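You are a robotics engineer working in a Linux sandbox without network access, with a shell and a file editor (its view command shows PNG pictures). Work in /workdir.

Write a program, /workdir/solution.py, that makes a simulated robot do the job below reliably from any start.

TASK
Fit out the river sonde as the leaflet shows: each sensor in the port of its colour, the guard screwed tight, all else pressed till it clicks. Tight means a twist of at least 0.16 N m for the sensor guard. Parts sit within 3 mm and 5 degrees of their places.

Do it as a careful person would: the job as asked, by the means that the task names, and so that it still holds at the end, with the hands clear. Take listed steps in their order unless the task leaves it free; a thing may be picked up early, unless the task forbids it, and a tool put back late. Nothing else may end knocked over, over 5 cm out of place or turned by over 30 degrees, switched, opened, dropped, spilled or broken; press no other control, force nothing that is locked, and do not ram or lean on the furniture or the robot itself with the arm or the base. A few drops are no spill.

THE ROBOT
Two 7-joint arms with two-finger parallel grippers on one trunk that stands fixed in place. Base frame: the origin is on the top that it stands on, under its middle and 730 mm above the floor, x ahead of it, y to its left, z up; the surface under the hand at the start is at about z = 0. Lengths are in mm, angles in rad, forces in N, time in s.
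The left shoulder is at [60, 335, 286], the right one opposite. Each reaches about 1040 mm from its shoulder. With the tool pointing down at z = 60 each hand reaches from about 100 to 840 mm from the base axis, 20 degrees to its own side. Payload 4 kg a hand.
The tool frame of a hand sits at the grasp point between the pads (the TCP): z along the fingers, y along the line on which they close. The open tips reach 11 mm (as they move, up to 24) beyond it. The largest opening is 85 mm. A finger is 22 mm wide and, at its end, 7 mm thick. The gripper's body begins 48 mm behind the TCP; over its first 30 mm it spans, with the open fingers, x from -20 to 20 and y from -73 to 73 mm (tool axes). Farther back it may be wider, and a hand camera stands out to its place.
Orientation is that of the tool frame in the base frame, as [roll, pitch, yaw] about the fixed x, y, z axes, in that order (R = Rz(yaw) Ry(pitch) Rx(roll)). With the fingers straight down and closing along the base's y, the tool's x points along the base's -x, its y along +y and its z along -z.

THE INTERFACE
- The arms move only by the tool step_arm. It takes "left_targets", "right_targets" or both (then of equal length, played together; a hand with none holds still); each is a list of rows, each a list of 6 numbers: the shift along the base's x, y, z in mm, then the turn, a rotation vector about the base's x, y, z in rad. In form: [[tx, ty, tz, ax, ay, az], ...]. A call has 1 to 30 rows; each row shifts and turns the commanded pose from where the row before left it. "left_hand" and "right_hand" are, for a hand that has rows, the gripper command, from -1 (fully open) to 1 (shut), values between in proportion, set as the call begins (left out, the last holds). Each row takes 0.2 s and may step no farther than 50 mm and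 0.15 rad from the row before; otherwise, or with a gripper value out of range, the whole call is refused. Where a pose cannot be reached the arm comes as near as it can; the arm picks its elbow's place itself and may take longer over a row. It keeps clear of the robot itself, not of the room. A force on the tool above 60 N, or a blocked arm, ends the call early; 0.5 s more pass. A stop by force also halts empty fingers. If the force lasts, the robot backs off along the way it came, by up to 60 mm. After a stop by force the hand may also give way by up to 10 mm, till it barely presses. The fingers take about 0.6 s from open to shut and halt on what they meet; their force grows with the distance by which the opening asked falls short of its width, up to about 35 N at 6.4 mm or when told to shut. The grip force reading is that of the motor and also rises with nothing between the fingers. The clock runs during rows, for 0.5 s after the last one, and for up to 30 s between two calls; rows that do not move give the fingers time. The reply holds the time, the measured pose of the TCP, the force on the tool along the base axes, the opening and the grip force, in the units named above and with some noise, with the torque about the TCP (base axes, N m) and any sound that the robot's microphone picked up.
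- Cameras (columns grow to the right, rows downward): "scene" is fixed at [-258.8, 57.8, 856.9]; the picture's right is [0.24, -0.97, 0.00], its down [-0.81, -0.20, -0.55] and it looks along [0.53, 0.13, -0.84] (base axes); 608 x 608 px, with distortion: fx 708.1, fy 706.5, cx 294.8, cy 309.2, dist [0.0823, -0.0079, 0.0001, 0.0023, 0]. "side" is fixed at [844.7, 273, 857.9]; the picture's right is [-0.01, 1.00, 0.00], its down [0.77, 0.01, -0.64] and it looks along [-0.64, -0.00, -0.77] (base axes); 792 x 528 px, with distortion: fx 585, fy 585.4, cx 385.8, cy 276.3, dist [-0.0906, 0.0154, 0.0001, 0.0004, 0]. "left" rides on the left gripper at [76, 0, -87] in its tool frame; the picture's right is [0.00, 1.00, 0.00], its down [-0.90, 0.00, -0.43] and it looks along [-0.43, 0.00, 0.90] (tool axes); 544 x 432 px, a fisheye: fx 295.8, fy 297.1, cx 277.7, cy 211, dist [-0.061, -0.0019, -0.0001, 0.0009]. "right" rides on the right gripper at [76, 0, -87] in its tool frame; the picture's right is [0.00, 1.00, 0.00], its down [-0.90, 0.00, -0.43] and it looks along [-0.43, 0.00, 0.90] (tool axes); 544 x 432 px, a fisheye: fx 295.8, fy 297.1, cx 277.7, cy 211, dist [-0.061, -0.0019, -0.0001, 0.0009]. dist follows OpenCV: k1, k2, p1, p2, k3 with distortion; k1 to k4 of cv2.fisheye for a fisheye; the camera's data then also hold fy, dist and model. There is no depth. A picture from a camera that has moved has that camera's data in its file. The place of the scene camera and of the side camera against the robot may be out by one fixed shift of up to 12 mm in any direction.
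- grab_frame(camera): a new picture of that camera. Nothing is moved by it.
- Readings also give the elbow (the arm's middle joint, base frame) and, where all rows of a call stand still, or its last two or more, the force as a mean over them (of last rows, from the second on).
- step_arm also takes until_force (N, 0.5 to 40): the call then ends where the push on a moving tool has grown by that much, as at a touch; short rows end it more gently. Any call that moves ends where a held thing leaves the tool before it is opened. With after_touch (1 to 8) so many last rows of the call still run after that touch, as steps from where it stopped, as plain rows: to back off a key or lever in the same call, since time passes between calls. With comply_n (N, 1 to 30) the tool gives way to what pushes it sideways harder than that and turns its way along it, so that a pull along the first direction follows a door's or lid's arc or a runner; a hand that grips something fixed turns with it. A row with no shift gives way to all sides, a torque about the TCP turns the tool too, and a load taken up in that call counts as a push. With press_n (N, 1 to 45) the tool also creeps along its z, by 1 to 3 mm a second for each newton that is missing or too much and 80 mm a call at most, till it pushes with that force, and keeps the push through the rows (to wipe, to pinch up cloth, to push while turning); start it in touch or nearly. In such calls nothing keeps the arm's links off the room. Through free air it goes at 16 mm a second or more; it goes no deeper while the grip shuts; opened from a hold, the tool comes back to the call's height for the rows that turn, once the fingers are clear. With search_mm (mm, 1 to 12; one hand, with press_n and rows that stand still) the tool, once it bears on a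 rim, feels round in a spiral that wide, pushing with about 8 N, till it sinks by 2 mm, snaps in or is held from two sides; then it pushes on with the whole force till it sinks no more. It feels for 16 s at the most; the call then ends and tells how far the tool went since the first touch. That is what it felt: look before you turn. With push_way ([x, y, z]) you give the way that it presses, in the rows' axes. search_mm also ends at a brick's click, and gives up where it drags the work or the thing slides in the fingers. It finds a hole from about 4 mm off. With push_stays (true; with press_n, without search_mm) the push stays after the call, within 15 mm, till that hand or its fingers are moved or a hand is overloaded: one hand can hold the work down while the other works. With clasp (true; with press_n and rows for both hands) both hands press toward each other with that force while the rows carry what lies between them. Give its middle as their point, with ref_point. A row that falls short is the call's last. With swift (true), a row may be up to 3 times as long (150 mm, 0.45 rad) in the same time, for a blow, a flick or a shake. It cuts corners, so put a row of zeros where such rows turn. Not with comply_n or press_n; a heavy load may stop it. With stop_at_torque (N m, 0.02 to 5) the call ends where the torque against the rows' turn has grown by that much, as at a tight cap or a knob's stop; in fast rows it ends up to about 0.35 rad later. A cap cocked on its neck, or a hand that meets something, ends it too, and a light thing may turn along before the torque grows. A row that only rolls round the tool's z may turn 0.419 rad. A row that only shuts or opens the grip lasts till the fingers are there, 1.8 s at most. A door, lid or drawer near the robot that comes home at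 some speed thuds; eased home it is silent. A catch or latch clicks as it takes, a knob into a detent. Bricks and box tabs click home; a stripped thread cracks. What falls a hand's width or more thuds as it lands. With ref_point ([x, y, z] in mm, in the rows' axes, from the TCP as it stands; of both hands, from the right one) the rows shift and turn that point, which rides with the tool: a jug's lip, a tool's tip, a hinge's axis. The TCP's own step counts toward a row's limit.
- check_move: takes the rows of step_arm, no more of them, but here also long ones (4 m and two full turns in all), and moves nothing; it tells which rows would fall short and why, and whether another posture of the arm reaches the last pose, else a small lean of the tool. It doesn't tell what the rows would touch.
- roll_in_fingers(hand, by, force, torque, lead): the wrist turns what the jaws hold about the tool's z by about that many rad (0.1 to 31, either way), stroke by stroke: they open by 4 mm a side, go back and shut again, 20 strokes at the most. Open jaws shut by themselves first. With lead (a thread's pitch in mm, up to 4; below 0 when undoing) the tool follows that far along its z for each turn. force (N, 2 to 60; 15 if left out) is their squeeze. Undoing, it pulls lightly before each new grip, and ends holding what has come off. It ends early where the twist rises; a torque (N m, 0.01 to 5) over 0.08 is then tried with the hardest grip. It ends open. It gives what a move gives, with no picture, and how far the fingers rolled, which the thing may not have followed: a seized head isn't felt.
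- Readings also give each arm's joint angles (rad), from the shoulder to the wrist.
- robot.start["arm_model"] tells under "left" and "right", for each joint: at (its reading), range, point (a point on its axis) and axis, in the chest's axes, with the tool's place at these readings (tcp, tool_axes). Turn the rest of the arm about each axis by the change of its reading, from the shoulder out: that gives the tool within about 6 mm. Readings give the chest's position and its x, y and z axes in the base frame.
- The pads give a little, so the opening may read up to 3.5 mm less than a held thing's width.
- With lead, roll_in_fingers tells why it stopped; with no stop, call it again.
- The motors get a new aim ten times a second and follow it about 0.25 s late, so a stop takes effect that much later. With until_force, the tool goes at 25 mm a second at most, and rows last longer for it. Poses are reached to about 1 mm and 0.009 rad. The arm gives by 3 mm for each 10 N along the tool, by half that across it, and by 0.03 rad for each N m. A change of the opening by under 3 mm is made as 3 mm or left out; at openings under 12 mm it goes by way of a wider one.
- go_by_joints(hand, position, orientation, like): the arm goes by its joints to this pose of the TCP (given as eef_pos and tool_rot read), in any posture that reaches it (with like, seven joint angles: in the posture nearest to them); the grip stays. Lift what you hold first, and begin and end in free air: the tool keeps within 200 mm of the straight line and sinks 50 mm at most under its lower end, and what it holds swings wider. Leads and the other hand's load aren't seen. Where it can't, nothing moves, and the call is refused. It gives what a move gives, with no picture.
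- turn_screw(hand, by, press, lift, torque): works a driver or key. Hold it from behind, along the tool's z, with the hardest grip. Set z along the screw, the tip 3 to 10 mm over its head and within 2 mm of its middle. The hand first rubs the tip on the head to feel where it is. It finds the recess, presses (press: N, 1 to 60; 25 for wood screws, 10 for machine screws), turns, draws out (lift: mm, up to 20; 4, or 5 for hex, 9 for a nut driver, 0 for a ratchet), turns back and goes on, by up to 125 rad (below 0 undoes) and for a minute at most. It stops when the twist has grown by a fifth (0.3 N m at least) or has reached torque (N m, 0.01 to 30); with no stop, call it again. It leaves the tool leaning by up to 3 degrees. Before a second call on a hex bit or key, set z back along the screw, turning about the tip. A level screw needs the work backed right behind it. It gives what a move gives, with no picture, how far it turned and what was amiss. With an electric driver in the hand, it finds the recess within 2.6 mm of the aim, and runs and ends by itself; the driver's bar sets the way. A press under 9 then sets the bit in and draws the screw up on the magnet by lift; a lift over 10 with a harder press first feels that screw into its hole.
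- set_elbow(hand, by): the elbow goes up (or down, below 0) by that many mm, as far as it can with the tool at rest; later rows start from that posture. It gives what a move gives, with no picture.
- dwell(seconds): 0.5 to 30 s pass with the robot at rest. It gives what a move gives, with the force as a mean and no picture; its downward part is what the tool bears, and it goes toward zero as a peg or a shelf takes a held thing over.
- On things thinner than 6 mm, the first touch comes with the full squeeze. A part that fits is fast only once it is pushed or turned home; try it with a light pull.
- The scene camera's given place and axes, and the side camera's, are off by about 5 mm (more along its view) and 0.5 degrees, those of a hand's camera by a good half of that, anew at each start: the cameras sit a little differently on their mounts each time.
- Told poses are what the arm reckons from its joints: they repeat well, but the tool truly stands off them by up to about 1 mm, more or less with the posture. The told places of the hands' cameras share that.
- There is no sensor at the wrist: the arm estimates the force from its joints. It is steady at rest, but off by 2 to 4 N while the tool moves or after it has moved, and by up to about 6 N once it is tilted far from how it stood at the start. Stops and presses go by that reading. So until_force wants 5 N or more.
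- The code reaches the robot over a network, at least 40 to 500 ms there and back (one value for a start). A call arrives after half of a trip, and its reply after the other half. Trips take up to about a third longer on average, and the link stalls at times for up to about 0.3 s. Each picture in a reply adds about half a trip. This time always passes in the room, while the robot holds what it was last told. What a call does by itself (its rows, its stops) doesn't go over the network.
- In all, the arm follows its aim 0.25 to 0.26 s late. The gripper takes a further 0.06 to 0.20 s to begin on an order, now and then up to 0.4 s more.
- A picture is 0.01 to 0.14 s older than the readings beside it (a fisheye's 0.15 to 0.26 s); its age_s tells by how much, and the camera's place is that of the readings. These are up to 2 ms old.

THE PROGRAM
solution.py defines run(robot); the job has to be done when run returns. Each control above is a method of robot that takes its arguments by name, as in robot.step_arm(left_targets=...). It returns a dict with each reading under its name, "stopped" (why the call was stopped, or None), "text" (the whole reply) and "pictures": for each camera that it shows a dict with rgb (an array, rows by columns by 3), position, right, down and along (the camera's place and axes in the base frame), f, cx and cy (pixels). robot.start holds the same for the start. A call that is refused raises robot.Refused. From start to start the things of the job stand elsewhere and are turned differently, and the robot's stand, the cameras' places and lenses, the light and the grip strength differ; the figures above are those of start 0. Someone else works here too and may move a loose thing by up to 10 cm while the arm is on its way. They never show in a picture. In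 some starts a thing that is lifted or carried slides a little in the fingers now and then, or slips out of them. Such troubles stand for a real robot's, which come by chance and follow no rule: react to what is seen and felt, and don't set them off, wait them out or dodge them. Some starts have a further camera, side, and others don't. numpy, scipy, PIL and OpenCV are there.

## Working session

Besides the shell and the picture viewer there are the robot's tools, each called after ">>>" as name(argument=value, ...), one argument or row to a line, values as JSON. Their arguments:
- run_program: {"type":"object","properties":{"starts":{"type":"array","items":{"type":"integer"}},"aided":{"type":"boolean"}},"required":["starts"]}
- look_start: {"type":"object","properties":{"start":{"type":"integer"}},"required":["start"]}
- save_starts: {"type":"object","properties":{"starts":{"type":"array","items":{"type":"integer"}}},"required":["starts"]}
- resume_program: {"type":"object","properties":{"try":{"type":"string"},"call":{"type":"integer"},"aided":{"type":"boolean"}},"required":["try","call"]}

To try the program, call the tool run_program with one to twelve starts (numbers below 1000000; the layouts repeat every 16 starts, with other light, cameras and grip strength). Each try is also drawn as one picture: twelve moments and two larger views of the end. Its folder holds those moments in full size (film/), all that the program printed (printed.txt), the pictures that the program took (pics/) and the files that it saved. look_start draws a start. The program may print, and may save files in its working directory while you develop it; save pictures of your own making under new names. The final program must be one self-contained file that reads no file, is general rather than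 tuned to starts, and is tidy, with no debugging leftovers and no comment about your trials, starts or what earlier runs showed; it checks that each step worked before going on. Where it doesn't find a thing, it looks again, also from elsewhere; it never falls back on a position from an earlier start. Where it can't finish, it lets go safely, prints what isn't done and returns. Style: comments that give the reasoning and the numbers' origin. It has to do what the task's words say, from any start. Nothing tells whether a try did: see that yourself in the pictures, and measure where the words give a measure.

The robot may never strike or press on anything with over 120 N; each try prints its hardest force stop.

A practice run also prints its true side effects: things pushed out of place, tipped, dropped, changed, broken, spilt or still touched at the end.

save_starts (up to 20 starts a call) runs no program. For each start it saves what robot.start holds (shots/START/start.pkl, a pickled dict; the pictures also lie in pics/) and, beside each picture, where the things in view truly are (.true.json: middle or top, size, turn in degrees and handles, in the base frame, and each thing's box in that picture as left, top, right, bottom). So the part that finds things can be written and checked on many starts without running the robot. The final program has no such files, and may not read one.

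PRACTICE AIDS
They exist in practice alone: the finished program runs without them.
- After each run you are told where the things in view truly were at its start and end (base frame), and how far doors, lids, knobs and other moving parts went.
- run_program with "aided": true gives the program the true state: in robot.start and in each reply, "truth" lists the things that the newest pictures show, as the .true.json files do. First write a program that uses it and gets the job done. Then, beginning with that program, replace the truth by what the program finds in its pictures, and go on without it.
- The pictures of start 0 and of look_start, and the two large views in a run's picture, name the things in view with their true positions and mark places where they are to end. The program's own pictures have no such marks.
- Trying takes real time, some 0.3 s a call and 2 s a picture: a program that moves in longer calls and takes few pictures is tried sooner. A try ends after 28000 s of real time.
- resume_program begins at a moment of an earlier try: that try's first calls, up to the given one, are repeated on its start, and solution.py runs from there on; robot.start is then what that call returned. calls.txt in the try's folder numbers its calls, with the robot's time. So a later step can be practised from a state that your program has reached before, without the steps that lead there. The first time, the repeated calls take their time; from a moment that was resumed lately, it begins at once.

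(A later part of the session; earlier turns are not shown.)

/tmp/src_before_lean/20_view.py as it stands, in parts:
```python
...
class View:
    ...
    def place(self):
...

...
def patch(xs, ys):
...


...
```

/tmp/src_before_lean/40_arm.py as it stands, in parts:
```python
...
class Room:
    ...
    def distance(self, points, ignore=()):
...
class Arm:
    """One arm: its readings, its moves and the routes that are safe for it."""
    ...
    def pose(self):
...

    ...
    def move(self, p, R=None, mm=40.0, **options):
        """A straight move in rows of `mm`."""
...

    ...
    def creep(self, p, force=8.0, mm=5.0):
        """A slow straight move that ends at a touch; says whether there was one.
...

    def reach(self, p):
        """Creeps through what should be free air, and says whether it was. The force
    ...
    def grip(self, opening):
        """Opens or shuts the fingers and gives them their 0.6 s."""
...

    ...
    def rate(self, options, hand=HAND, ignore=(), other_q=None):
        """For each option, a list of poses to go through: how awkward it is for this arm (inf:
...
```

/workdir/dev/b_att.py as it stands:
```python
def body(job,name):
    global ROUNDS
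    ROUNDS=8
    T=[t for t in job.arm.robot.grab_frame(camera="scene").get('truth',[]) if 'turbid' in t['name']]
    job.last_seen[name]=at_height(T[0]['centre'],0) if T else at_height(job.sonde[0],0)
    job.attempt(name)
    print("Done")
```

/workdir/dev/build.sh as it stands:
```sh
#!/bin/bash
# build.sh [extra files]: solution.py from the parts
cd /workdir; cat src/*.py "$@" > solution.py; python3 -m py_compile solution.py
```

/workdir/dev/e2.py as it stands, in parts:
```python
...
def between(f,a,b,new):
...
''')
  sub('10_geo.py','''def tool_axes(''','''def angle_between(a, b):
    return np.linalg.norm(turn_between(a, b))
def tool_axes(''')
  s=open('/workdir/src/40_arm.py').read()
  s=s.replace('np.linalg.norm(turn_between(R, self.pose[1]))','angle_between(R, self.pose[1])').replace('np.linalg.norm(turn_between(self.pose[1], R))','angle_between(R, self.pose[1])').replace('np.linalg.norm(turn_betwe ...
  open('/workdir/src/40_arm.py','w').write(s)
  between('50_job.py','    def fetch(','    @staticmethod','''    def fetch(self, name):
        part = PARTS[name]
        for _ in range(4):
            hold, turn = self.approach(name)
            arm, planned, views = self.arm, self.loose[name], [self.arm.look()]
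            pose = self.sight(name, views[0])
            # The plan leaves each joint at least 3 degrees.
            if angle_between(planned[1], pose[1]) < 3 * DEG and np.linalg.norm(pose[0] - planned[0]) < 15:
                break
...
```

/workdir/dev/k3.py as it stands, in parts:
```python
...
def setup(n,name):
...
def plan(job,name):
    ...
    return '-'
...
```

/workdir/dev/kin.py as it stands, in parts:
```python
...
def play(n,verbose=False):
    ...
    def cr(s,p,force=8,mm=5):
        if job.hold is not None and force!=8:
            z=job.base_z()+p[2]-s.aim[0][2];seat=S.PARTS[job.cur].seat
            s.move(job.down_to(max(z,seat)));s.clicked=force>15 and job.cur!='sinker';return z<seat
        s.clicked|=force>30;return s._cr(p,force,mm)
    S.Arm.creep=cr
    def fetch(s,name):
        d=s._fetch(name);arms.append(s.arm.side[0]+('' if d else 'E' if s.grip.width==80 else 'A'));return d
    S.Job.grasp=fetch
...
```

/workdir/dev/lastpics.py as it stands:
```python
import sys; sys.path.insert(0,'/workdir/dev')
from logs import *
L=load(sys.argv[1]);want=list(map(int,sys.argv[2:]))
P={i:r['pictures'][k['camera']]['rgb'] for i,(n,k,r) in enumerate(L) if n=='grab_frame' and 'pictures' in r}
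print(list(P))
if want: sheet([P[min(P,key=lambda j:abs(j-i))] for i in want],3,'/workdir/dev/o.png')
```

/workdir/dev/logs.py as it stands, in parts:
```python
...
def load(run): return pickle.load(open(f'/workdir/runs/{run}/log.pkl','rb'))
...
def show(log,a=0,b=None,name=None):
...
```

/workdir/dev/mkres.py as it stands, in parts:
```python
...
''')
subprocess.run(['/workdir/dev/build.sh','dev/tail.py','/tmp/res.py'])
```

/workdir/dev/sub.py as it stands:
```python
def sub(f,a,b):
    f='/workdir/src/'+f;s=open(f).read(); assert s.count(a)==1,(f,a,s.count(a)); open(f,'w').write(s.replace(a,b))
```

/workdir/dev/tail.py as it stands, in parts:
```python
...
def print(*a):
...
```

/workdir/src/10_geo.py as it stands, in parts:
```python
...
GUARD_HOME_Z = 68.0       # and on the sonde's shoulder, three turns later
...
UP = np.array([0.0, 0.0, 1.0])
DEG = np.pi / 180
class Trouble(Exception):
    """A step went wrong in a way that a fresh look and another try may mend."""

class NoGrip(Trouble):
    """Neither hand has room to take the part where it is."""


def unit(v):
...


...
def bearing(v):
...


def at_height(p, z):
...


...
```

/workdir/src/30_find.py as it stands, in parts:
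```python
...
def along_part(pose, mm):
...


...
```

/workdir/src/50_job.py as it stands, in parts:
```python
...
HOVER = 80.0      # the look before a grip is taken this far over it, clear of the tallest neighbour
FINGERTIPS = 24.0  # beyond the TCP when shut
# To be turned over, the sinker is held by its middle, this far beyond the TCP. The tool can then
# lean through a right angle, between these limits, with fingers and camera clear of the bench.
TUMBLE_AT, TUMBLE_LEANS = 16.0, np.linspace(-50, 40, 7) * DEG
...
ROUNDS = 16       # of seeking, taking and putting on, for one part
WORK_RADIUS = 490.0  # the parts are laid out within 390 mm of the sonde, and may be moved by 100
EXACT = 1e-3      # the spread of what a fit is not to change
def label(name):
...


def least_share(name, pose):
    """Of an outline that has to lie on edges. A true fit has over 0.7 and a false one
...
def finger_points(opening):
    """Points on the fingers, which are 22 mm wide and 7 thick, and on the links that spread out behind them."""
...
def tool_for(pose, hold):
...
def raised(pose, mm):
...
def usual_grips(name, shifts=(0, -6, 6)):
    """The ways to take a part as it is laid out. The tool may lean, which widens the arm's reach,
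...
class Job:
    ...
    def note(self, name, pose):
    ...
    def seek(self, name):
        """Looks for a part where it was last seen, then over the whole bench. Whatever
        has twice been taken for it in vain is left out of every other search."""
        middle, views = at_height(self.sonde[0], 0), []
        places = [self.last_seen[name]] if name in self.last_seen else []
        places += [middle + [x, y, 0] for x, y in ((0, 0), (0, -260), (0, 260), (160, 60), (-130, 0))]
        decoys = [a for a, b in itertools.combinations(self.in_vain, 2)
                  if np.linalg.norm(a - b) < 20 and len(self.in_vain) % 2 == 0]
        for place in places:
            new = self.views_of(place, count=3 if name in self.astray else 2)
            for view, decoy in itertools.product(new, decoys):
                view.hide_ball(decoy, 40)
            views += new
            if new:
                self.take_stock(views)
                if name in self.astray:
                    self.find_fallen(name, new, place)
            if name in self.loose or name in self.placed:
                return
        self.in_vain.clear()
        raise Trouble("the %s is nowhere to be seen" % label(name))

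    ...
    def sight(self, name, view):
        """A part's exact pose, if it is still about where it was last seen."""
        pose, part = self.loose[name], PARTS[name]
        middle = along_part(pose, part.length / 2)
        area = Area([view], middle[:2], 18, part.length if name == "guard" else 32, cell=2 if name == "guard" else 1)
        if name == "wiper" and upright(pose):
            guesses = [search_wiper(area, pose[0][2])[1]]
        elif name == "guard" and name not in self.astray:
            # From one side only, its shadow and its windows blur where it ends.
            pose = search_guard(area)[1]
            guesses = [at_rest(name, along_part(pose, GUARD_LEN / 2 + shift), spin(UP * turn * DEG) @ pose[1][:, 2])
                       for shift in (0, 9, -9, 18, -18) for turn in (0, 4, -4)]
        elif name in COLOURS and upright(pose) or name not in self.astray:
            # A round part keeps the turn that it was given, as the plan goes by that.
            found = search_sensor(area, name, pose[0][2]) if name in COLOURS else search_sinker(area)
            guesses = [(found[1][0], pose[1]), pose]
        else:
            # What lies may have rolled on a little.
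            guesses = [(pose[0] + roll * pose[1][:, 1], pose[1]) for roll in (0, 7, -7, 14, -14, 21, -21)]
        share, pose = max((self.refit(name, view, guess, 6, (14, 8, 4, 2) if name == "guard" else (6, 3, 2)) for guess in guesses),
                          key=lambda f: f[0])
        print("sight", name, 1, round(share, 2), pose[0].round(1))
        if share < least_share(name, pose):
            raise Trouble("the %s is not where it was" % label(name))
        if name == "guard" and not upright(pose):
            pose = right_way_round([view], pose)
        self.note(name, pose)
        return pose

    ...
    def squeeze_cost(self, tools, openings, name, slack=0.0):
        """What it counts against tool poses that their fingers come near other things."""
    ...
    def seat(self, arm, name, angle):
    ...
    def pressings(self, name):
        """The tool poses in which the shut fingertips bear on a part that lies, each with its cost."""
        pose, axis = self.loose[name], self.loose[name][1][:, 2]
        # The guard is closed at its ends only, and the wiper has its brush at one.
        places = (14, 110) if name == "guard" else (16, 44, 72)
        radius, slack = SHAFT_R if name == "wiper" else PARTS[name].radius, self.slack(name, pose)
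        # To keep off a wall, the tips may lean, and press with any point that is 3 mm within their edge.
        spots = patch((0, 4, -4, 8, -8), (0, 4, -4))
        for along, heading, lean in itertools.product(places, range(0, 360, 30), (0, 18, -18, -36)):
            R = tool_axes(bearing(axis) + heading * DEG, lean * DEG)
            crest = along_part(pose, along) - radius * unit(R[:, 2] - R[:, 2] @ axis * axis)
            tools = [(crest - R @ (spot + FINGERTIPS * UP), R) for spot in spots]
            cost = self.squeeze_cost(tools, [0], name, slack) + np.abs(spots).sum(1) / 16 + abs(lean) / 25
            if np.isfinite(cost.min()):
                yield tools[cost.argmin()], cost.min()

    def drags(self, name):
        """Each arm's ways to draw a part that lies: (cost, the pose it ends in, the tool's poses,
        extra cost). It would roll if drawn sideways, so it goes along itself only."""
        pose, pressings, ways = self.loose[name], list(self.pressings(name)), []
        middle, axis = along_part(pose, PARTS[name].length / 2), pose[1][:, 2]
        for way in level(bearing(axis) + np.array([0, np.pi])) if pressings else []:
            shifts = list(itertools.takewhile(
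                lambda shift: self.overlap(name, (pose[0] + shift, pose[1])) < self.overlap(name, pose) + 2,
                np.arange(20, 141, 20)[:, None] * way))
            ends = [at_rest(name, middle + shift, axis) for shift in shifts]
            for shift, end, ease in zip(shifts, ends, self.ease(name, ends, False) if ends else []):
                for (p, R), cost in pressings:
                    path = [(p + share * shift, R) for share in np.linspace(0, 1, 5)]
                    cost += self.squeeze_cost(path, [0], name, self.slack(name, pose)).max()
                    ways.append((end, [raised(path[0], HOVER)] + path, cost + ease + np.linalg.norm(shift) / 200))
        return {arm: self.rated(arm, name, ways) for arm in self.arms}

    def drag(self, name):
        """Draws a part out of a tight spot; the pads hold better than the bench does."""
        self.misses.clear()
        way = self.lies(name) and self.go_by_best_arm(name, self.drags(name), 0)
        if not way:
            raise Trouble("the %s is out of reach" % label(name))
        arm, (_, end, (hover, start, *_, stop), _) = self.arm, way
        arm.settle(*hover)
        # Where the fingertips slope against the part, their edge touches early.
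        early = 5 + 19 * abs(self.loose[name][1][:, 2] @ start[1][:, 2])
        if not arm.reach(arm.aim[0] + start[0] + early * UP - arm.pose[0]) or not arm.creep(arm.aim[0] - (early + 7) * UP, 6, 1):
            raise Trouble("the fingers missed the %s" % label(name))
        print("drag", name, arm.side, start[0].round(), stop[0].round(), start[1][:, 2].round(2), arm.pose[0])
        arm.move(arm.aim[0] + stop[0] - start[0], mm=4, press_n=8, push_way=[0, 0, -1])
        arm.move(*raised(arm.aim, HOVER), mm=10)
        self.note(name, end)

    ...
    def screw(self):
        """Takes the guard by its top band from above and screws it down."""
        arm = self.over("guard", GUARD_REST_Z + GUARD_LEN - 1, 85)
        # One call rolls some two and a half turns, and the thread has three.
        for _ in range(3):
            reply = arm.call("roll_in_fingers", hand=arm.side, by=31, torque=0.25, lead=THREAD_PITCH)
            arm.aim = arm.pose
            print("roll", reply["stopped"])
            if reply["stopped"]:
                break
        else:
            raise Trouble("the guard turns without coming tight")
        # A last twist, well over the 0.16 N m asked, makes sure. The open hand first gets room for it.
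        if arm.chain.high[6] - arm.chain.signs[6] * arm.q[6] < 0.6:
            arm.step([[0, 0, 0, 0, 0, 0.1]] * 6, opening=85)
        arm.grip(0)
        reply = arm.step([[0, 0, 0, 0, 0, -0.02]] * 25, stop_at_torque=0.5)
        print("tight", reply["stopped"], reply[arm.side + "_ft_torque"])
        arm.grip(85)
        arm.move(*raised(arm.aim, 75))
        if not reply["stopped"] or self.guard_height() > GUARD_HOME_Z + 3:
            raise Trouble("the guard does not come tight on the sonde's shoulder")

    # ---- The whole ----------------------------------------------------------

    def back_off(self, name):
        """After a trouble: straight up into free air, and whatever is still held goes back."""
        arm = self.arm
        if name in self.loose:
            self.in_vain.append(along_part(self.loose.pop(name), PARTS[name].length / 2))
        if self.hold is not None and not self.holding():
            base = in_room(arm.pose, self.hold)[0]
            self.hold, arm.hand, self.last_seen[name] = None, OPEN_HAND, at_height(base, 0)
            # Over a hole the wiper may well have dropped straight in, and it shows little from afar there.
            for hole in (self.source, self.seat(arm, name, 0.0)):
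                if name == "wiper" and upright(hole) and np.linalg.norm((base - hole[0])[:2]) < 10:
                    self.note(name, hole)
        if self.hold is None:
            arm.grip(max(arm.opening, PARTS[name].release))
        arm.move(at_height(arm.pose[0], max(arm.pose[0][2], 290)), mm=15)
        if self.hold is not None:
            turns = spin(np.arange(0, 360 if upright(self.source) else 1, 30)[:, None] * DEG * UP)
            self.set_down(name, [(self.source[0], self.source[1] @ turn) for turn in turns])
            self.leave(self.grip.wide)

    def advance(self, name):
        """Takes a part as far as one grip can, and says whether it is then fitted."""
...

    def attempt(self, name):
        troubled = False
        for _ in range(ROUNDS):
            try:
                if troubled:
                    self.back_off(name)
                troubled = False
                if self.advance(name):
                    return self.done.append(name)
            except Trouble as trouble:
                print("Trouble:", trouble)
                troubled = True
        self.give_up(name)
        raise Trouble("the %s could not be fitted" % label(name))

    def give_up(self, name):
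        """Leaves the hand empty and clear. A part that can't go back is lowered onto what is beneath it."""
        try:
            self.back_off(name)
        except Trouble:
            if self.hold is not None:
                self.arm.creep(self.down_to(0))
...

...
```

```bash
cd /workdir/dev; export OMP_NUM_THREADS=1; python3 -c "
from logs import *
L=load('028_start8');show(L,76,88,'turbid');show(L,76,88,'sensor holder'[7:])
for i in range(76,88): print(i,[(t['centre'],t['yaw']) for t in L[i][2].get('truth',[]) if 'holder' in t['name']])" | cut -c1-220; cat > /tmp/e.py <<'E'
import sys; sys.path.insert(0,'/workdir/dev')
from sub import sub
from e2 import between
between('50_job.py','''        # To keep off a wall, the tips may lean''','    def drags(','''        # To keep off a wall, the tips may lean, and the part's crest may pass 3 mm within their edge.
        spots = patch((0, 4, -4, 8, -8), (0, 4, -4))
        for along, heading, lean in itertools.product(places, range(0, 360, 30), (0, 18, -18, -36)):
            R = tool_axes(bearing(axis) + heading * DEG, lean * DEG)
            slope = R[:, 2] @ axis
            crest = along_part(pose, along) - radius * unit(R[:, 2] - slope * axis)
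            # Tips that slope along the crest touch where it passes under their lower edge.
            way = -np.sign(slope) * (abs(slope) > 0.05) * (axis @ R) * [1, 1, 0]
            run = ((TIPS_HALF - spots * np.sign(way))[:, :2] / np.maximum(np.abs(way[:2]), 1e-6)).min(1, keepdims=True)
            tools = [(crest - R @ (spot + FINGERTIPS * UP), R) for spot in spots + run * way]
            cost = self.squeeze_cost(tools, [0], name, slack) + np.abs(spots).sum(1) / 16 + abs(lean) / 25
            if np.isfinite(cost.min()):
                # Chance varies a second try.
                yield tools[cost.argmin()], cost.min() + self.random.uniform(0, 0.8)

''')
sub('50_job.py','''FINGERTIPS = 24.0  # beyond the TCP when shut
''','''FINGERTIPS = 24.0  # beyond the TCP when shut
TIPS_HALF = np.array([11.0, 7.0, 0.0])     # of the face that they then form together
''')
sub('50_job.py','places = (14, 110) if name == "guard" else (16, 44, 72)','places = (14, 110) if name == "guard" else (20, 36, 52, 68)')
between('50_job.py','        # Where the fingertips slope against','            raise Trouble("the fingers missed the %s" % label(name))\n        print("drag"','''        if not arm.reach(arm.aim[0] + start[0] + 6 * UP - arm.pose[0]) or not arm.creep(arm.aim[0] - 13 * UP, 6, 1):
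''')
E
python3 /tmp/e.py;  python3 mkres.py 024_start8 red b_att.py
```

```text
77 l (27, [27.0, 134.7, 671.7])  -> (445.1, [312.8, 327.5, 807.4], 'F', [-4.1, -0.5, -2.8], 'w', 85.1)   [([278.0, 191.0, 11.0], -97.0, 98)]
79 r (30, [55.6, 356.7, -582.2]) {'right_hand': 1.0} -> (452.2, [324.5, 171.1, 222.5], 'F', [0.9, 2.3, -3.1], 'w', 0.0)   [([278.0, 191.0, 11.0], -97.0, 98)]
80 r (7, [-89.8, 6.0, -111.3]) {'right_hand': 1.0} -> (454.4, [234.8, 177.0, 111.6], 'F', [-0.4, 2.6, -2.1], 'w', 0.0)   [([278.0, 191.0, 11.0], -97.0, 98)]
81 r (2, [-0.5, 0.4, 1.5])  -> (455.6, [234.5, 177.7, 113.3], 'F', [0.1, 2.7, -1.9], 'w', 0.0)   [([278.0, 191.0, 11.0], -97.0, 98)]
82 r (2, [-0.1, -0.2, -0.1])  -> (456.8, [234.1, 177.4, 113.4], 'F', [-0.1, 2.5, -2.7], 'w', 0.0)   [([278.0, 191.0, 11.0], -97.0, 98)]
83 r (14, [0.2, -0.0, -66.5]) {'until_force': 8.0} -> (460.6, [234.2, 177.5, 55.1], 'F', [-1.8, 2.4, -2.3], 'w', 0.0)  stopped in row 14 (right hand): the force on the tool changed by as mu [([278.0, 192.0, 11.0], -109.0
84 r (1, [0.3, -0.0, 5.0])  -> (461.6, [234.1, 177.5, 60.4], 'F', [-1.3, 3.1, -2.1], 'w', 0.0)   [([278.0, 192.0, 11.0], -111.0, 98)]
85 r (3, [-0.7, 0.0, -12.2]) {'until_force': 8.0} -> (463.2, [234.2, 178.1, 55.3], 'F', [-0.1, 2.3, -2.3], 'w', 0.0)  stopped in row 3 (right hand): the force on the tool changed by as muc [([278.0, 192.0, 11.0], -110.0,
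86 r (3, [0.0, 0.0, 0.0]) {'right_hand': 0.44} -> (464.7, [234.2, 177.8, 55.4], 'F', [0.1, 2.1, -2.3], 'w', 23.9)   [([276.0, 200.0, 6.0], 102.0, 90)]
87 r (16, [0.0, -0.3, 234.7])  -> (468.7, [234.7, 177.3, 290.9], 'F', [1.1, 1.5, -3.8], 'w', 23.9)   [([276.0, 200.0, 6.0], 102.0, 90)]
77 l (27, [27.0, 134.7, 671.7])  -> (445.1, [312.8, 327.5, 807.4], 'F', [-4.1, -0.5, -2.8], 'w', 85.1)   
79 r (30, [55.6, 356.7, -582.2]) {'right_hand': 1.0} -> (452.2, [324.5, 171.1, 222.5], 'F', [0.9, 2.3, -3.1], 'w', 0.0)   
80 r (7, [-89.8, 6.0, -111.3]) {'right_hand': 1.0} -> (454.4, [234.8, 177.0, 111.6], 'F', [-0.4, 2.6, -2.1], 'w', 0.0)   
81 r (2, [-0.5, 0.4, 1.5])  -> (455.6, [234.5, 177.7, 113.3], 'F', [0.1, 2.7, -1.9], 'w', 0.0)   
82 r (2, [-0.1, -0.2, -0.1])  -> (456.8, [234.1, 177.4, 113.4], 'F', [-0.1, 2.5, -2.7], 'w', 0.0)   
83 r (14, [0.2, -0.0, -66.5]) {'until_force': 8.0} -> (460.6, [234.2, 177.5, 55.1], 'F', [-1.8, 2.4, -2.3], 'w', 0.0)  stopped in row 14 (right hand): the force on the tool changed by as mu 
84 r (1, [0.3, -0.0, 5.0])  -> (461.6, [234.1, 177.5, 60.4], 'F', [-1.3, 3.1, -2.1], 'w', 0.0)   
85 r (3, [-0.7, 0.0, -12.2]) {'until_force': 8.0} -> (463.2, [234.2, 178.1, 55.3], 'F', [-0.1, 2.3, -2.3], 'w', 0.0)  stopped in row 3 (right hand): the force on the tool changed by as muc 
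86 r (3, [0.0, 0.0, 0.0]) {'right_hand': 0.44} -> (464.7, [234.2, 177.8, 55.4], 'F', [0.1, 2.1, -2.3], 'w', 23.9)   
87 r (16, [0.0, -0.3, 234.7])  -> (468.7, [234.7, 177.3, 290.9], 'F', [1.1, 1.5, -3.8], 'w', 23.9)   
76 [([325.0, 231.0, 19.0], -167.0)]
77 []
78 []
79 [([325.0, 231.0, 19.0], -167.0)]
80 [([325.0, 231.0, 19.0], -167.0)]
81 [([325.0, 231.0, 19.0], -167.0)]
82 [([325.0, 231.0, 19.0], -167.0)]
83 [([325.0, 231.0, 19.0], -167.0)]
84 [([325.0, 231.0, 19.0], -167.0)]
85 [([325.0, 232.0, 19.0], -167.0)]
86 [([325.0, 238.0, 19.0], -171.0)]
87 [([325.0, 238.0, 19.0], -171.0)]
```

>>> resume_program(
  try="024_start8",
  call=121,
  aided=true,
)

```text
start 8: the program ran to its end; ended at 538 s after 128 calls; force stops 0; side effects: none; picture: runs/029_start8/film.png
truly, at the start (base frame, mm): pH sensor middle [325.0, 231.0, 47.0], turned -167.0 degrees; conductivity sensor middle [403.0, 249.0, 47.0], turned -167.0 degrees; optical sensor middle [286.0, 222.0, 47.0], turned -167.0 degrees; turbidity sensor middle [364.0, 240.0, 47.0], turned -167.0 degrees; sensor wiper middle [249.0, 205.0, 58.0], turned -167.0 degrees; sensor guard middle [197.0, -21.0, 29.0], turned -89.0 degrees; steel sinker middle [72.0, 148.0, 13.0], turned -16.0 degrees; sonde leaflet middle [444.0, -77.0, 133.0], turned -138.0 degrees; sensor holder middle [325.0, 231.0, 19.0], turned -167.0 degrees
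truly, at the end (base frame, mm): pH sensor middle [325.0, 237.0, 47.0], turned -169.0 degrees; conductivity sensor middle [404.0, 251.0, 47.0], turned -169.0 degrees; optical sensor middle [283.0, 98.0, 113.0], turned -164.0 degrees; turbidity sensor middle [298.0, 113.0, 113.0], turned 33.0 degrees; sensor wiper middle [248.0, 214.0, 58.0], turned -169.0 degrees; sensor guard middle [197.0, -21.0, 29.0], turned -89.0 degrees; steel sinker middle [72.0, 148.0, 13.0], turned -16.0 degrees; sensor holder middle [325.0, 237.0, 19.0], turned -169.0 degrees; sonde leaflet middle [444.0, -77.0, 133.0], turned -138.0 degrees
Trouble: the fingers missed the red sensor
Done
```

```bash
cd /workdir/dev; export OMP_NUM_THREADS=1; grep -v stock ../runs/029_start8/notes.txt; python3 -c "
from logs import *
L=load('029_start8');show(L,32,42,'turbid')
for i in range(32,42): print(i,L[i][2].get('right_tool_rot'),[(t['centre'],t['yaw']) for t in L[i][2].get('truth',[]) if 'holder' in t['name']])" | cut -c1-250; cat > /tmp/e.py <<'E'
import sys; sys.path.insert(0,'/workdir/dev')
from sub import sub
sub('50_job.py','''        if self.hold is None:
            arm.grip(max(''','''        if self.hold is None and arm.opening > 2:      # it may have caught something by mistake
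            arm.grip(max(''')
E
python3 /tmp/e.py;  python3 mkres.py 024_start9 red b_att.py
```

```text
17 far red 0.9 [256. 183.   4.]
29 near red 0.83 [279.4 189.9  12.5] [-0.95 -0.26 -0.15]
36 Trouble: the fingers missed the red sensor
52 far red 0.93 [278. 192.  13.]
65 near red 0.99 [276.8 194.3   6. ] [-0.97 -0.23  0.  ]
74 drag red right [245. 183.  38.] [148. 159.  38.] [ 0.57  0.14 -0.81] [244.5 185.   37.7]
80 sight red 1 0.98 [221.4 183.4   6. ]
83 close red right 0.98 True 0.4 12.0
100 sight red 1 0.72 [431.4  88.6 300.1]
103 close red left 0.66 True 0.3 12.0
119 hold red 0.75 [ 0.1  0.1 -0.7] [-0.  -0.3 -0. ]
125 touch red 1.7 [0. 0.] False
126 push red 0.4 True
128 Done
33 r (30, [41.9, 367.8, -686.3]) {'right_hand': 1.0} -> (328.8, [310.5, 182.0, 120.1], 'F', [-0.2, -0.1, -0.7], 'w', 0.0)   [([279.0, 190.0, 12.0], -89.0, 99)]
34 r (2, [-0.1, 0.3, 0.1])  -> (329.9, [310.3, 182.1, 119.8], 'F', [0.2, 0.0, -0.5], 'w', 0.0)   [([279.0, 190.0, 12.0], -89.0, 99)]
35 r (15, [0.1, 0.2, -73.6]) {'until_force': 8.0} -> (333.7, [310.9, 182.3, 46.7], 'F', [-0.4, -2.1, 1.4], 'w', 0.0)   [([279.0, 190.0, 12.0], -89.0, 99)]
36 r (13, [0.0, 0.0, -13.0]) {'until_force': 6} -> (337.1, [311.3, 182.1, 33.4], 'F', [-1.0, -3.8, 1.9], 'w', 0.0)   [([278.0, 192.0, 12.0], -79.0, 91)]
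37 r (3, [0.0, 0.0, 0.0]) {'right_hand': 0.44} -> (338.8, [310.8, 182.3, 34.1], 'F', [-1.0, -3.3, 2.9], 'w', 23.9)   [([276.0, 194.0, 6.0], -77.0, 90)]
38 r (18, [0.5, -0.5, 256.2])  -> (343.2, [310.5, 182.3, 289.6], 'F', [-0.8, -1.7, -0.5], 'w', 23.9)   [([276.0, 194.0, 6.0], -77.0, 90)]
40 r (19, [-42.3, -367.8, 516.5])  -> (348.0, [267.8, -186.0, 806.1], 'F', [0.1, 0.9, -4.9], 'w', 23.9)   [([276.0, 194.0, 6.0], -77.0, 90)]
32 None []
33 [-3.141, -0.628, 2.878] [([325.0, 231.0, 19.0], -167.0)]
34 [-3.142, -0.626, 2.887] [([325.0, 231.0, 19.0], -167.0)]
35 [3.141, -0.628, 2.887] [([325.0, 231.0, 19.0], -167.0)]
36 [3.141, -0.627, 2.887] [([325.0, 231.0, 19.0], -167.0)]
37 [3.14, -0.627, 2.887] [([325.0, 237.0, 19.0], -169.0)]
38 [3.141, -0.625, 2.887] [([325.0, 237.0, 19.0], -169.0)]
39 None [([325.0, 237.0, 19.0], -169.0)]
40 [2.236, 0.318, 2.414] []
41 None []
```

>>> resume_program(
  try="024_start9",
  call=120,
  aided=true,
)

```text
start 9: the program ran to its end; ended at 416 s after 80 calls; force stops 0; side effects: none; picture: runs/030_start9/film.png
truly, at the start (base frame, mm): pH sensor middle [130.0, 141.0, 47.0], turned -68.0 degrees; conductivity sensor middle [100.0, 215.0, 47.0], turned -68.0 degrees; optical sensor middle [146.0, 104.0, 47.0], turned -68.0 degrees; turbidity sensor middle [115.0, 178.0, 47.0], turned -68.0 degrees; sensor wiper middle [168.0, 71.0, 58.0], turned -68.0 degrees; sensor guard middle [270.0, 122.0, 29.0], turned -77.0 degrees; steel sinker middle [280.0, -152.0, 13.0], turned -69.0 degrees; sonde leaflet middle [508.0, -10.0, 133.0], turned -95.0 degrees; seal packet middle [540.0, 440.0, 20.0], turned -86.0 degrees; sensor holder middle [130.0, 141.0, 19.0], turned -68.0 degrees
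truly, at the end (base frame, mm): pH sensor middle [128.0, 141.0, 47.0], turned -69.0 degrees; conductivity sensor middle [99.0, 215.0, 47.0], turned -69.0 degrees; optical sensor middle [231.0, -31.0, 113.0], turned -135.0 degrees; turbidity sensor middle [231.0, -9.0, 113.0], turned -68.0 degrees; sensor wiper middle [165.0, 70.0, 58.0], turned -69.0 degrees; sensor guard middle [241.0, 202.0, 29.0], turned 14.0 degrees; steel sinker middle [280.0, -152.0, 13.0], turned -69.0 degrees; sensor holder middle [128.0, 141.0, 19.0], turned -69.0 degrees; sonde leaflet middle [508.0, -10.0, 133.0], turned -95.0 degrees
Done
```

```bash
cd /workdir/dev; export OMP_NUM_THREADS=1; cat ../runs/030_start9/notes.txt; python3 -c "
from logs import *
L=load('030_start9');p=None
for i in range(len(L)):
    t=[(t['centre'],t['yaw']) for t in L[i][2].get('truth',[]) if 'guard' in t['name']]
    if t and t!=p: print(i,t);p=t
show(L,28,50,'turbid')" | cut -c1-250; python3 lastpics.py 030_start9 12 25 34 37 55 59
```

```text
16 stock holder 0.74 [132. 142.  -0.]
16 stock guard 0.83 [285.  62.  29.]
16 stock sinker 0.54 [ 280. -150.    0.]
16 far red 0.98 [193. 128.  12.]
30 near red 0.95 [192.2 128.7   6. ] [ 0.84 -0.55  0.  ]
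38 sight red 1 0.98 [159.1 150.3   6. ]
41 close red right 0.96 True 0.83 12.0
56 sight red 1 0.62 [349.6 -88.2 209.4]
59 close red left 0.82 True 0.0 12.0
74 hold red 0.83 [0.1 0.7 0.7] [ 0.  0. -0.]
77 touch red 1.2 [0. 0.] False
78 push red 0.0 True
80 Done
0 [([270.0, 122.0, 29.0], -77.0)]
39 [([241.0, 202.0, 29.0], 14.0)]
28 l (14, [-14.3, 2.5, 0.0]) {'left_hand': -1.0} -> (303.2, [187.4, 138.7, 134.5], 'F', [-1.5, 0.4, 0.7], 'w', 85.3)   [([192.0, 128.0, 6.0], -123.0, 90)]
29 l (1, [0.0, 0.0, 0.0])  -> (304.1, [187.3, 138.7, 134.4], 'F', [-1.6, 0.4, 0.8], 'w', 85.3)   [([192.0, 128.0, 6.0], -123.0, 90)]
30 look left
32 l (30, [175.4, 166.2, 629.9])  -> (314.8, [362.7, 304.1, 764.7], 'F', [0.0, -0.3, -0.1], 'w', 85.3)   [([192.0, 128.0, 6.0], -123.0, 90)]
33 l (4, [-49.0, 24.4, 42.7])  -> (316.2, [314.1, 328.9, 806.7], 'F', [-0.9, 1.1, 0.9], 'w', 85.3)   [([192.0, 128.0, 6.0], -123.0, 90)]
35 r (30, [28.9, 464.6, -461.9]) {'right_hand': -1.0} -> (323.2, [341.8, 136.6, 344.4], 'F', [1.5, 0.6, 3.6], 'w', 85.3)   [([192.0, 128.0, 6.0], -123.0, 90)]
36 r (16, [-158.6, -2.3, -237.8]) {'right_hand': -1.0} -> (327.1, [184.8, 134.3, 107.0], 'F', [2.7, -0.4, 0.6], 'w', 85.3)   [([192.0, 128.0, 6.0], -123.0, 90)]
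37 r (1, [0.0, 0.0, 0.0])  -> (328.1, [184.6, 134.0, 107.1], 'F', [2.0, -1.2, 1.3], 'w', 84.7)   [([192.0, 128.0, 6.0], -123.0, 90)]
38 look right
39 r (2, [0.2, -0.6, -42.0]) {'right_hand': 0.44} -> (330.4, [184.4, 133.3, 65.0], 'F', [1.1, -1.1, 0.4], 'w', 24.1)   [([192.0, 128.0, 6.0], -123.0, 90)]
40 r (1, [0.0, 0.0, 0.0])  -> (331.3, [184.4, 133.4, 65.1], 'F', [1.1, -1.1, 0.4], 'w', 24.1)   [([192.0, 128.0, 6.0], -123.0, 90)]
41 look right
42 r (2, [0.1, -0.3, 0.0])  -> (332.8, [184.3, 133.3, 65.1], 'F', [1.5, -1.3, 1.6], 'w', 24.1)   [([192.0, 128.0, 6.0], -123.0, 90)]
43 r (8, [0.2, -0.2, -38.1]) {'until_force': 8.0} -> (335.1, [185.3, 133.1, 26.5], 'F', [3.5, -2.1, 2.2], 'w', 23.5)   [([192.0, 128.0, 6.0], -123.0, 90)]
44 r (2, [-0.8, -0.0, 0.5])  -> (336.2, [184.3, 133.0, 27.3], 'F', [2.9, -0.4, 0.4], 'w', 24.1)   [([192.0, 128.0, 6.0], -123.0, 90)]
45 r (2, [0.1, 0.1, -0.2])  -> (337.3, [184.2, 133.0, 27.0], 'F', [3.4, -0.2, 1.3], 'w', 24.1)   [([192.0, 128.0, 6.0], -123.0, 90)]
46 r (2, [0.1, 0.0, 0.0])  -> (338.5, [184.3, 133.1, 27.0], 'F', [2.6, -0.7, 0.7], 'w', 24.1)   [([192.0, 128.0, 6.0], -123.0, 90)]
47 r (3, [0.0, 0.0, 0.0]) {'right_hand': 1.0} -> (340.0, [184.2, 133.0, 26.9], 'F', [2.4, -0.7, 0.9], 'w', 11.9)   [([192.0, 128.0, 6.0], -123.0, 90)]
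48 r (8, [0.0, 0.0, 120.0])  -> (342.3, [184.1, 133.1, 147.4], 'F', [2.4, -0.3, -2.0], 'w', 11.9)   [([192.0, 128.0, 126.0], -123.0, 90)]
[2, 8, 12, 16, 21, 26, 30, 38, 41, 56, 59, 74]
```

View /workdir/dev/o.png

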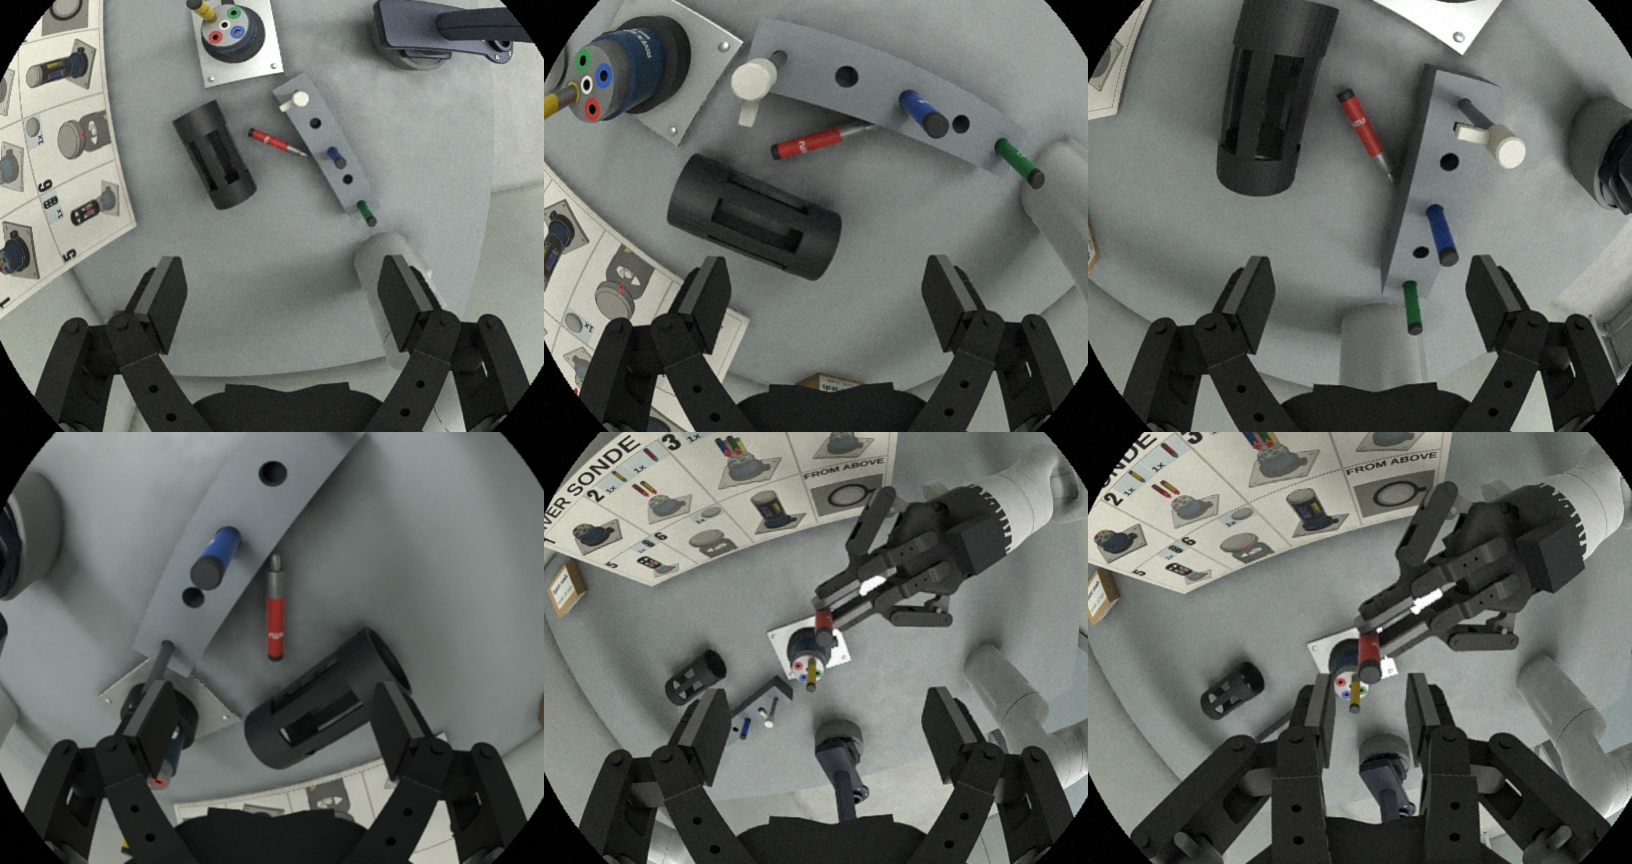

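```bash
cd /workdir/dev; export OMP_NUM_THREADS=1; cat > /tmp/e.py <<'E'
import sys; sys.path.insert(0,'/workdir/dev')
from sub import sub
from e2 import between
sub('50_job.py','''        if share < least_share(name, pose):
            raise Trouble("the %s is not where it was"''','''        # A hand that holds it out hides some of it, but also vouches for its place.
        if share < least_share(name, pose) * (0.7 if self.giver else 1):
            raise Trouble("the %s is not where it was"''')
sub('10_geo.py','''class NoGrip(Trouble):''','''class Unseen(Trouble):
    """The part was not found anywhere on the bench."""


class NoGrip(Trouble):''')
sub('50_job.py','''raise Trouble("the %s is nowhere''','''raise Unseen("the %s is nowhere''')
between('50_job.py','    def attempt(self','    def give_up(','''    def attempt(self, name):
        troubled, sweeps = False, 0
        for _ in range(ROUNDS):
            try:
                if troubled:
                    self.back_off(name)
                troubled = False
                if self.advance(name):
                    return self.done.append(name)
            except (Trouble, ValueError) as trouble:      # the latter from a fit that has nothing to go by
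                print("Trouble:", trouble)
                troubled, sweeps = True, sweeps + isinstance(trouble, Unseen)
                if sweeps == SWEEPS:
                    break
        self.give_up(name)
        raise Trouble("the %s could not be fitted" % label(name))

''')
sub('50_job.py','''WORK_RADIUS =''','''SWEEPS = 3        # of the whole bench, before a part counts as lost
WORK_RADIUS =''')
E
python3 /tmp/e.py; cat >> drop.py <<'E'
class _Over(Exception): pass
_call=Arm.call
def _counted(self,name,**k):
    if len(self.robot.log)>BOUND: raise _Over("too many calls")
    return _call(self,name,**k)
Arm.call=_counted
BOUND=760
E
grep -n "views_of\|def seek" ../src/50_job.py; ./build.sh; python3 kin.py 0:16
```

```text
224:    def views_of(self, target, distance=380, count=2, leans=(0, 15, -15)):
269:            views += self.views_of(np.array([x, y, 0.0]), 480)
329:    def seek(self, name):
338:            new = self.views_of(place, count=3 if name in self.astray else 2)
364:            close = self.views_of(middle, 210, 3, (25, 10))
0 FAIL the sinker could not be fitted  ye:r re:l bl:l gr:l wi:r gu:l si:r t=691 jumps=2 cpu=22 ['the sinker is not in its place', 'the sinker is out of reach', 'the sinker is out of reach', 'the sinker is out of reach', 'the sinker is out of reach', 'the sinker is out of reach', 'the sinker is out of reach', 'the sinker is out of reach', 'the sinker is out of reach', 'the sinker is out of reach', 
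1 FAIL the sinker could not be fitted  ye:r re:r bl:r gr:r wi:r gu:l si:l t=645 jumps=2 cpu=21 ['the sinker is not in its place', 'the sinker is out of reach', 'the sinker is out of reach', 'the sinker is out of reach', 'the sinker is out of reach', 'the sinker is out of reach', 'the sinker is out of reach', 'the sinker is out of reach', 'the sinker is out of reach', 'the sinker is out of reach', 
2 FAIL the sinker could not be fitted  ye:r re:r bl:r gr:r wi:r gu:l si:l t=677 jumps=2 cpu=22 ['the sinker is not in its place', 'the sinker is out of reach', 'the sinker is out of reach', 'the sinker is out of reach', 'the sinker is out of reach', 'the sinker is out of reach', 'the sinker is out of reach', 'the sinker is out of reach', 'the sinker is out of reach', 'the sinker is out of reach', 
3 FAIL the sinker could not be fitted  ye:r re:r bl:l gr:l wi:l gu:l si:l t=640 jumps=2 cpu=20 ['the sinker is not in its place', 'the sinker is out of reach', 'the sinker is out of reach', 'the sinker is out of reach', 'the sinker is out of reach', 'the sinker is out of reach', 'the sinker is out of reach', 'the sinker is out of reach', 'the sinker is out of reach', 'the sinker is out of reach', 
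4 FAIL the sinker could not be fitted  ye:r re:r bl:r gr:r wi:r gu:l si:l t=655 jumps=2 cpu=19 ['the sinker is not in its place', 'the sinker is out of reach', 'the sinker is out of reach', 'the sinker is out of reach', 'the sinker is out of reach', 'the sinker is out of reach', 'the sinker is out of reach', 'the sinker is out of reach', 'the sinker is out of reach', 'the sinker is out of reach', 
5 FAIL the sinker could not be fitted  ye:r re:r bl:r gr:r wi:r gu:r si:l t=657 jumps=3 cpu=20 ['the sinker is not in its place', 'the sinker is out of reach', 'the sinker is out of reach', 'the sinker is out of reach', 'the sinker is out of reach', 'the sinker is out of reach', 'the sinker is out of reach', 'the sinker is out of reach', 'the sinker is out of reach', 'the sinker is out of reach', 
6 FAIL the sinker could not be fitted  ye:r re:l bl:l gr:l wi:l gu:l si:r t=690 jumps=4 cpu=19 ['the sinker is not in its place', 'the sinker is out of reach', 'the sinker is out of reach', 'the sinker is out of reach', 'the sinker is out of reach', 'the sinker is out of reach', 'the sinker is out of reach', 'the sinker is out of reach', 'the sinker is out of reach', 'the sinker is out of reach', 
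7 FAIL the sinker could not be fitted  ye:l re:l bl:l gr:l wi:l gu:l si:l t=694 jumps=2 cpu=20 ['the sinker is not in its place', 'the sinker is out of reach', 'the sinker is out of reach', 'the sinker is out of reach', 'the sinker is out of reach', 'the sinker is out of reach', 'the sinker is out of reach', 'the sinker is out of reach', 'the sinker is out of reach', 'the sinker is out of reach', 
8 FAIL the sinker could not be fitted  ye:r re:r bl:r gr:r wi:r gu:l si:r t=663 jumps=4 cpu=21 ['the sinker is not in its place', 'the sinker is out of reach', 'the sinker is out of reach', 'the sinker is out of reach', 'the sinker is out of reach', 'the sinker is out of reach', 'the sinker is out of reach', 'the sinker is out of reach', 'the sinker is out of reach', 'the sinker is out of reach', 
9 FAIL the sinker could not be fitted  ye:r re:r bl:r gr:r wi:r gu:r si:l t=671 jumps=3 cpu=21 ['the sinker is not in its place', 'the sinker is out of reach', 'the sinker is out of reach', 'the sinker is out of reach', 'the sinker is out of reach', 'the sinker is out of reach', 'the sinker is out of reach', 'the sinker is out of reach', 'the sinker is out of reach', 'the sinker is out of reach', 
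10 FAIL the sinker could not be fitted  ye:r re:r bl:r gr:l wi:r gu:r si:l t=737 jumps=3 cpu=20 ['the sinker is not in its place', 'the sinker is out of reach', 'the sinker is out of reach', 'the sinker is out of reach', 'the sinker is out of reach', 'the sinker is out of reach', 'the sinker is out of reach', 'the sinker is out of reach', 'the sinker is out of reach', 'the sinker is out of reach',
11 FAIL the sinker could not be fitted  ye:r re:r bl:r gr:r wi:r gu:l si:l t=639 jumps=2 cpu=21 ['the sinker is not in its place', 'the sinker is out of reach', 'the sinker is out of reach', 'the sinker is out of reach', 'the sinker is out of reach', 'the sinker is out of reach', 'the sinker is out of reach', 'the sinker is out of reach', 'the sinker is out of reach', 'the sinker is out of reach',
12 FAIL the sinker could not be fitted  ye:r re:r bl:r gr:r wi:r gu:l si:l t=694 jumps=5 cpu=23 ['the sinker is not in its place', 'the sinker is out of reach', 'the sinker is out of reach', 'the sinker is out of reach', 'the sinker is out of reach', 'the sinker is out of reach', 'the sinker is out of reach', 'the sinker is out of reach', 'the sinker is out of reach', 'the sinker is out of reach',
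13 FAIL the sinker could not be fitted  ye:r re:r bl:r gr:r wi:r gu:r si:r t=686 jumps=2 cpu=22 ['the sinker is not in its place', 'the sinker is out of reach', 'the sinker is out of reach', 'the sinker is out of reach', 'the sinker is out of reach', 'the sinker is out of reach', 'the sinker is out of reach', 'the sinker is out of reach', 'the sinker is out of reach', 'the sinker is out of reach',
14 FAIL the sinker could not be fitted  ye:r re:r bl:r gr:r wi:r gu:l si:l t=681 jumps=2 cpu=19 ['the sinker is not in its place', 'the sinker is out of reach', 'the sinker is out of reach', 'the sinker is out of reach', 'the sinker is out of reach', 'the sinker is out of reach', 'the sinker is out of reach', 'the sinker is out of reach', 'the sinker is out of reach', 'the sinker is out of reach',
15 FAIL the sinker could not be fitted  ye:r re:r bl:r gr:r wi:r gu:r si:l t=616 jumps=2 cpu=19 ['the sinker is not in its place', 'the sinker is out of reach', 'the sinker is out of reach', 'the sinker is out of reach', 'the sinker is out of reach', 'the sinker is out of reach', 'the sinker is out of reach', 'the sinker is out of reach', 'the sinker is out of reach', 'the sinker is out of reach',
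```

```bash
cd /workdir/dev; export OMP_NUM_THREADS=1; cat > k9.py <<'E'
from k3 import *
job,F=setup(0,'sinker')
for dz,dx in((0,0),(7.5,3),(7.5,12)):
    p=job.seat(job.arm,'sinker',0.);p=(p[0]+[dx,0,dz],p[1]);job.note('sinker',p)
    g=next(S.usual_grips('sinker'));t=S.tool_for(p,g.hold)
    F=np.vstack([S.finger_points(o) for o in (g.wide,g.width)]);P=t[0]+F@t[1].T
    print(dz,dx,plan(job,'sinker'),job.room.distance(P,('sinker','bench')).min(),job.arm.rate([[S.raised(t,80),t,S.raised(t,110)]],ignore=('sinker',))[0],job.room.things['guard'])
E
python3 k9.py
```

```text
0 0 - -1.4210854715202004e-14 [0.15] Body(middle=array([283., 113., 135.]), angle=np.float64(0.0), half=(np.float64(0.0), 0), radius=29.0, top=np.float64(196.0))
7.5 3 D 5.0 [0.] Body(middle=array([283., 113., 135.]), angle=np.float64(0.0), half=(np.float64(0.0), 0), radius=29.0, top=np.float64(196.0))
7.5 12 D 5.0 [0.] Body(middle=array([283., 113., 135.]), angle=np.float64(0.0), half=(np.float64(0.0), 0), radius=29.0, top=np.float64(196.0))
```

```bash
cd /workdir/dev; export OMP_NUM_THREADS=1; cat > /tmp/e.py <<'E'
import sys; sys.path.insert(0,'/workdir/dev')
from sub import sub
sub('50_job.py','''            raise Trouble("the guard does not come tight on the sonde's shoulder")
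''','''            raise Trouble("the guard does not come tight on the sonde's shoulder")
        self.note("guard", (at_height(arm.sonde[0], GUARD_HOME_Z), np.eye(3)))
''')
s=open('kin.py').read()
s=s.replace("        s.clicked|=force>30;return s._cr(p,force,mm)","        if force>30: s.move(s.aim[0]-8*S.UP);s.clicked=True;return True\n        if force==6: s.move(s.aim[0]-6*S.UP);arms.append('~');return True\n        return s._cr(p,force,mm)")
s=s.replace("'' if d else 'E' if s.grip.width==80 else 'A'","'' if d else 'A'")
open('kin.py','w').write(s)
E
python3 /tmp/e.py; ./build.sh; python3 kin.py 0:16 | cut -c1-160
```

```text
0 ok  ye:r re:l bl:l gr:l wi:r gu:l si:r t=411 jumps=2 cpu=15 
1 ok  ye:r re:r bl:r gr:r wi:r gu:l si:l t=356 jumps=2 cpu=13 
2 ok  ye:r re:r bl:r gr:r wi:r gu:l si:l t=370 jumps=2 cpu=13 
3 ok  ye:r re:r bl:l gr:l wi:l gu:l si:l t=372 jumps=2 cpu=13 
4 ok  ye:r re:r bl:r gr:r wi:r gu:l si:l t=362 jumps=2 cpu=12 
5 ok  ye:r re:r bl:r gr:r wi:r gu:r si:l t=391 jumps=3 cpu=12 
6 ok  ye:r re:l bl:l gr:l wi:l gu:l si:r t=395 jumps=3 cpu=13 
7 ok  ye:l re:l bl:l gr:l wi:l gu:l si:l t=367 jumps=2 cpu=12 
8 ok  ye:r re:r bl:r gr:r wi:r gu:l si:r t=378 jumps=3 cpu=13 
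9 ok  ye:r re:r bl:r gr:r wi:r gu:r si:l t=363 jumps=3 cpu=13 
10 ok  ye:r re:r bl:r gr:l wi:r gu:r si:l t=410 jumps=2 cpu=12 
11 ok  ye:r re:r bl:r gr:r wi:r gu:l si:l t=358 jumps=2 cpu=12 
12 ok  ye:r re:r bl:r gr:r wi:r gu:l si:l t=384 jumps=4 cpu=12 
13 ok  ye:r re:r bl:r gr:r wi:r gu:r si:r t=349 jumps=2 cpu=13 
14 ok  ye:r re:r bl:r gr:r wi:r gu:l si:l t=389 jumps=2 cpu=13 
15 ok  ye:r re:r bl:r gr:r wi:r gu:r si:l t=352 jumps=2 cpu=13 
```

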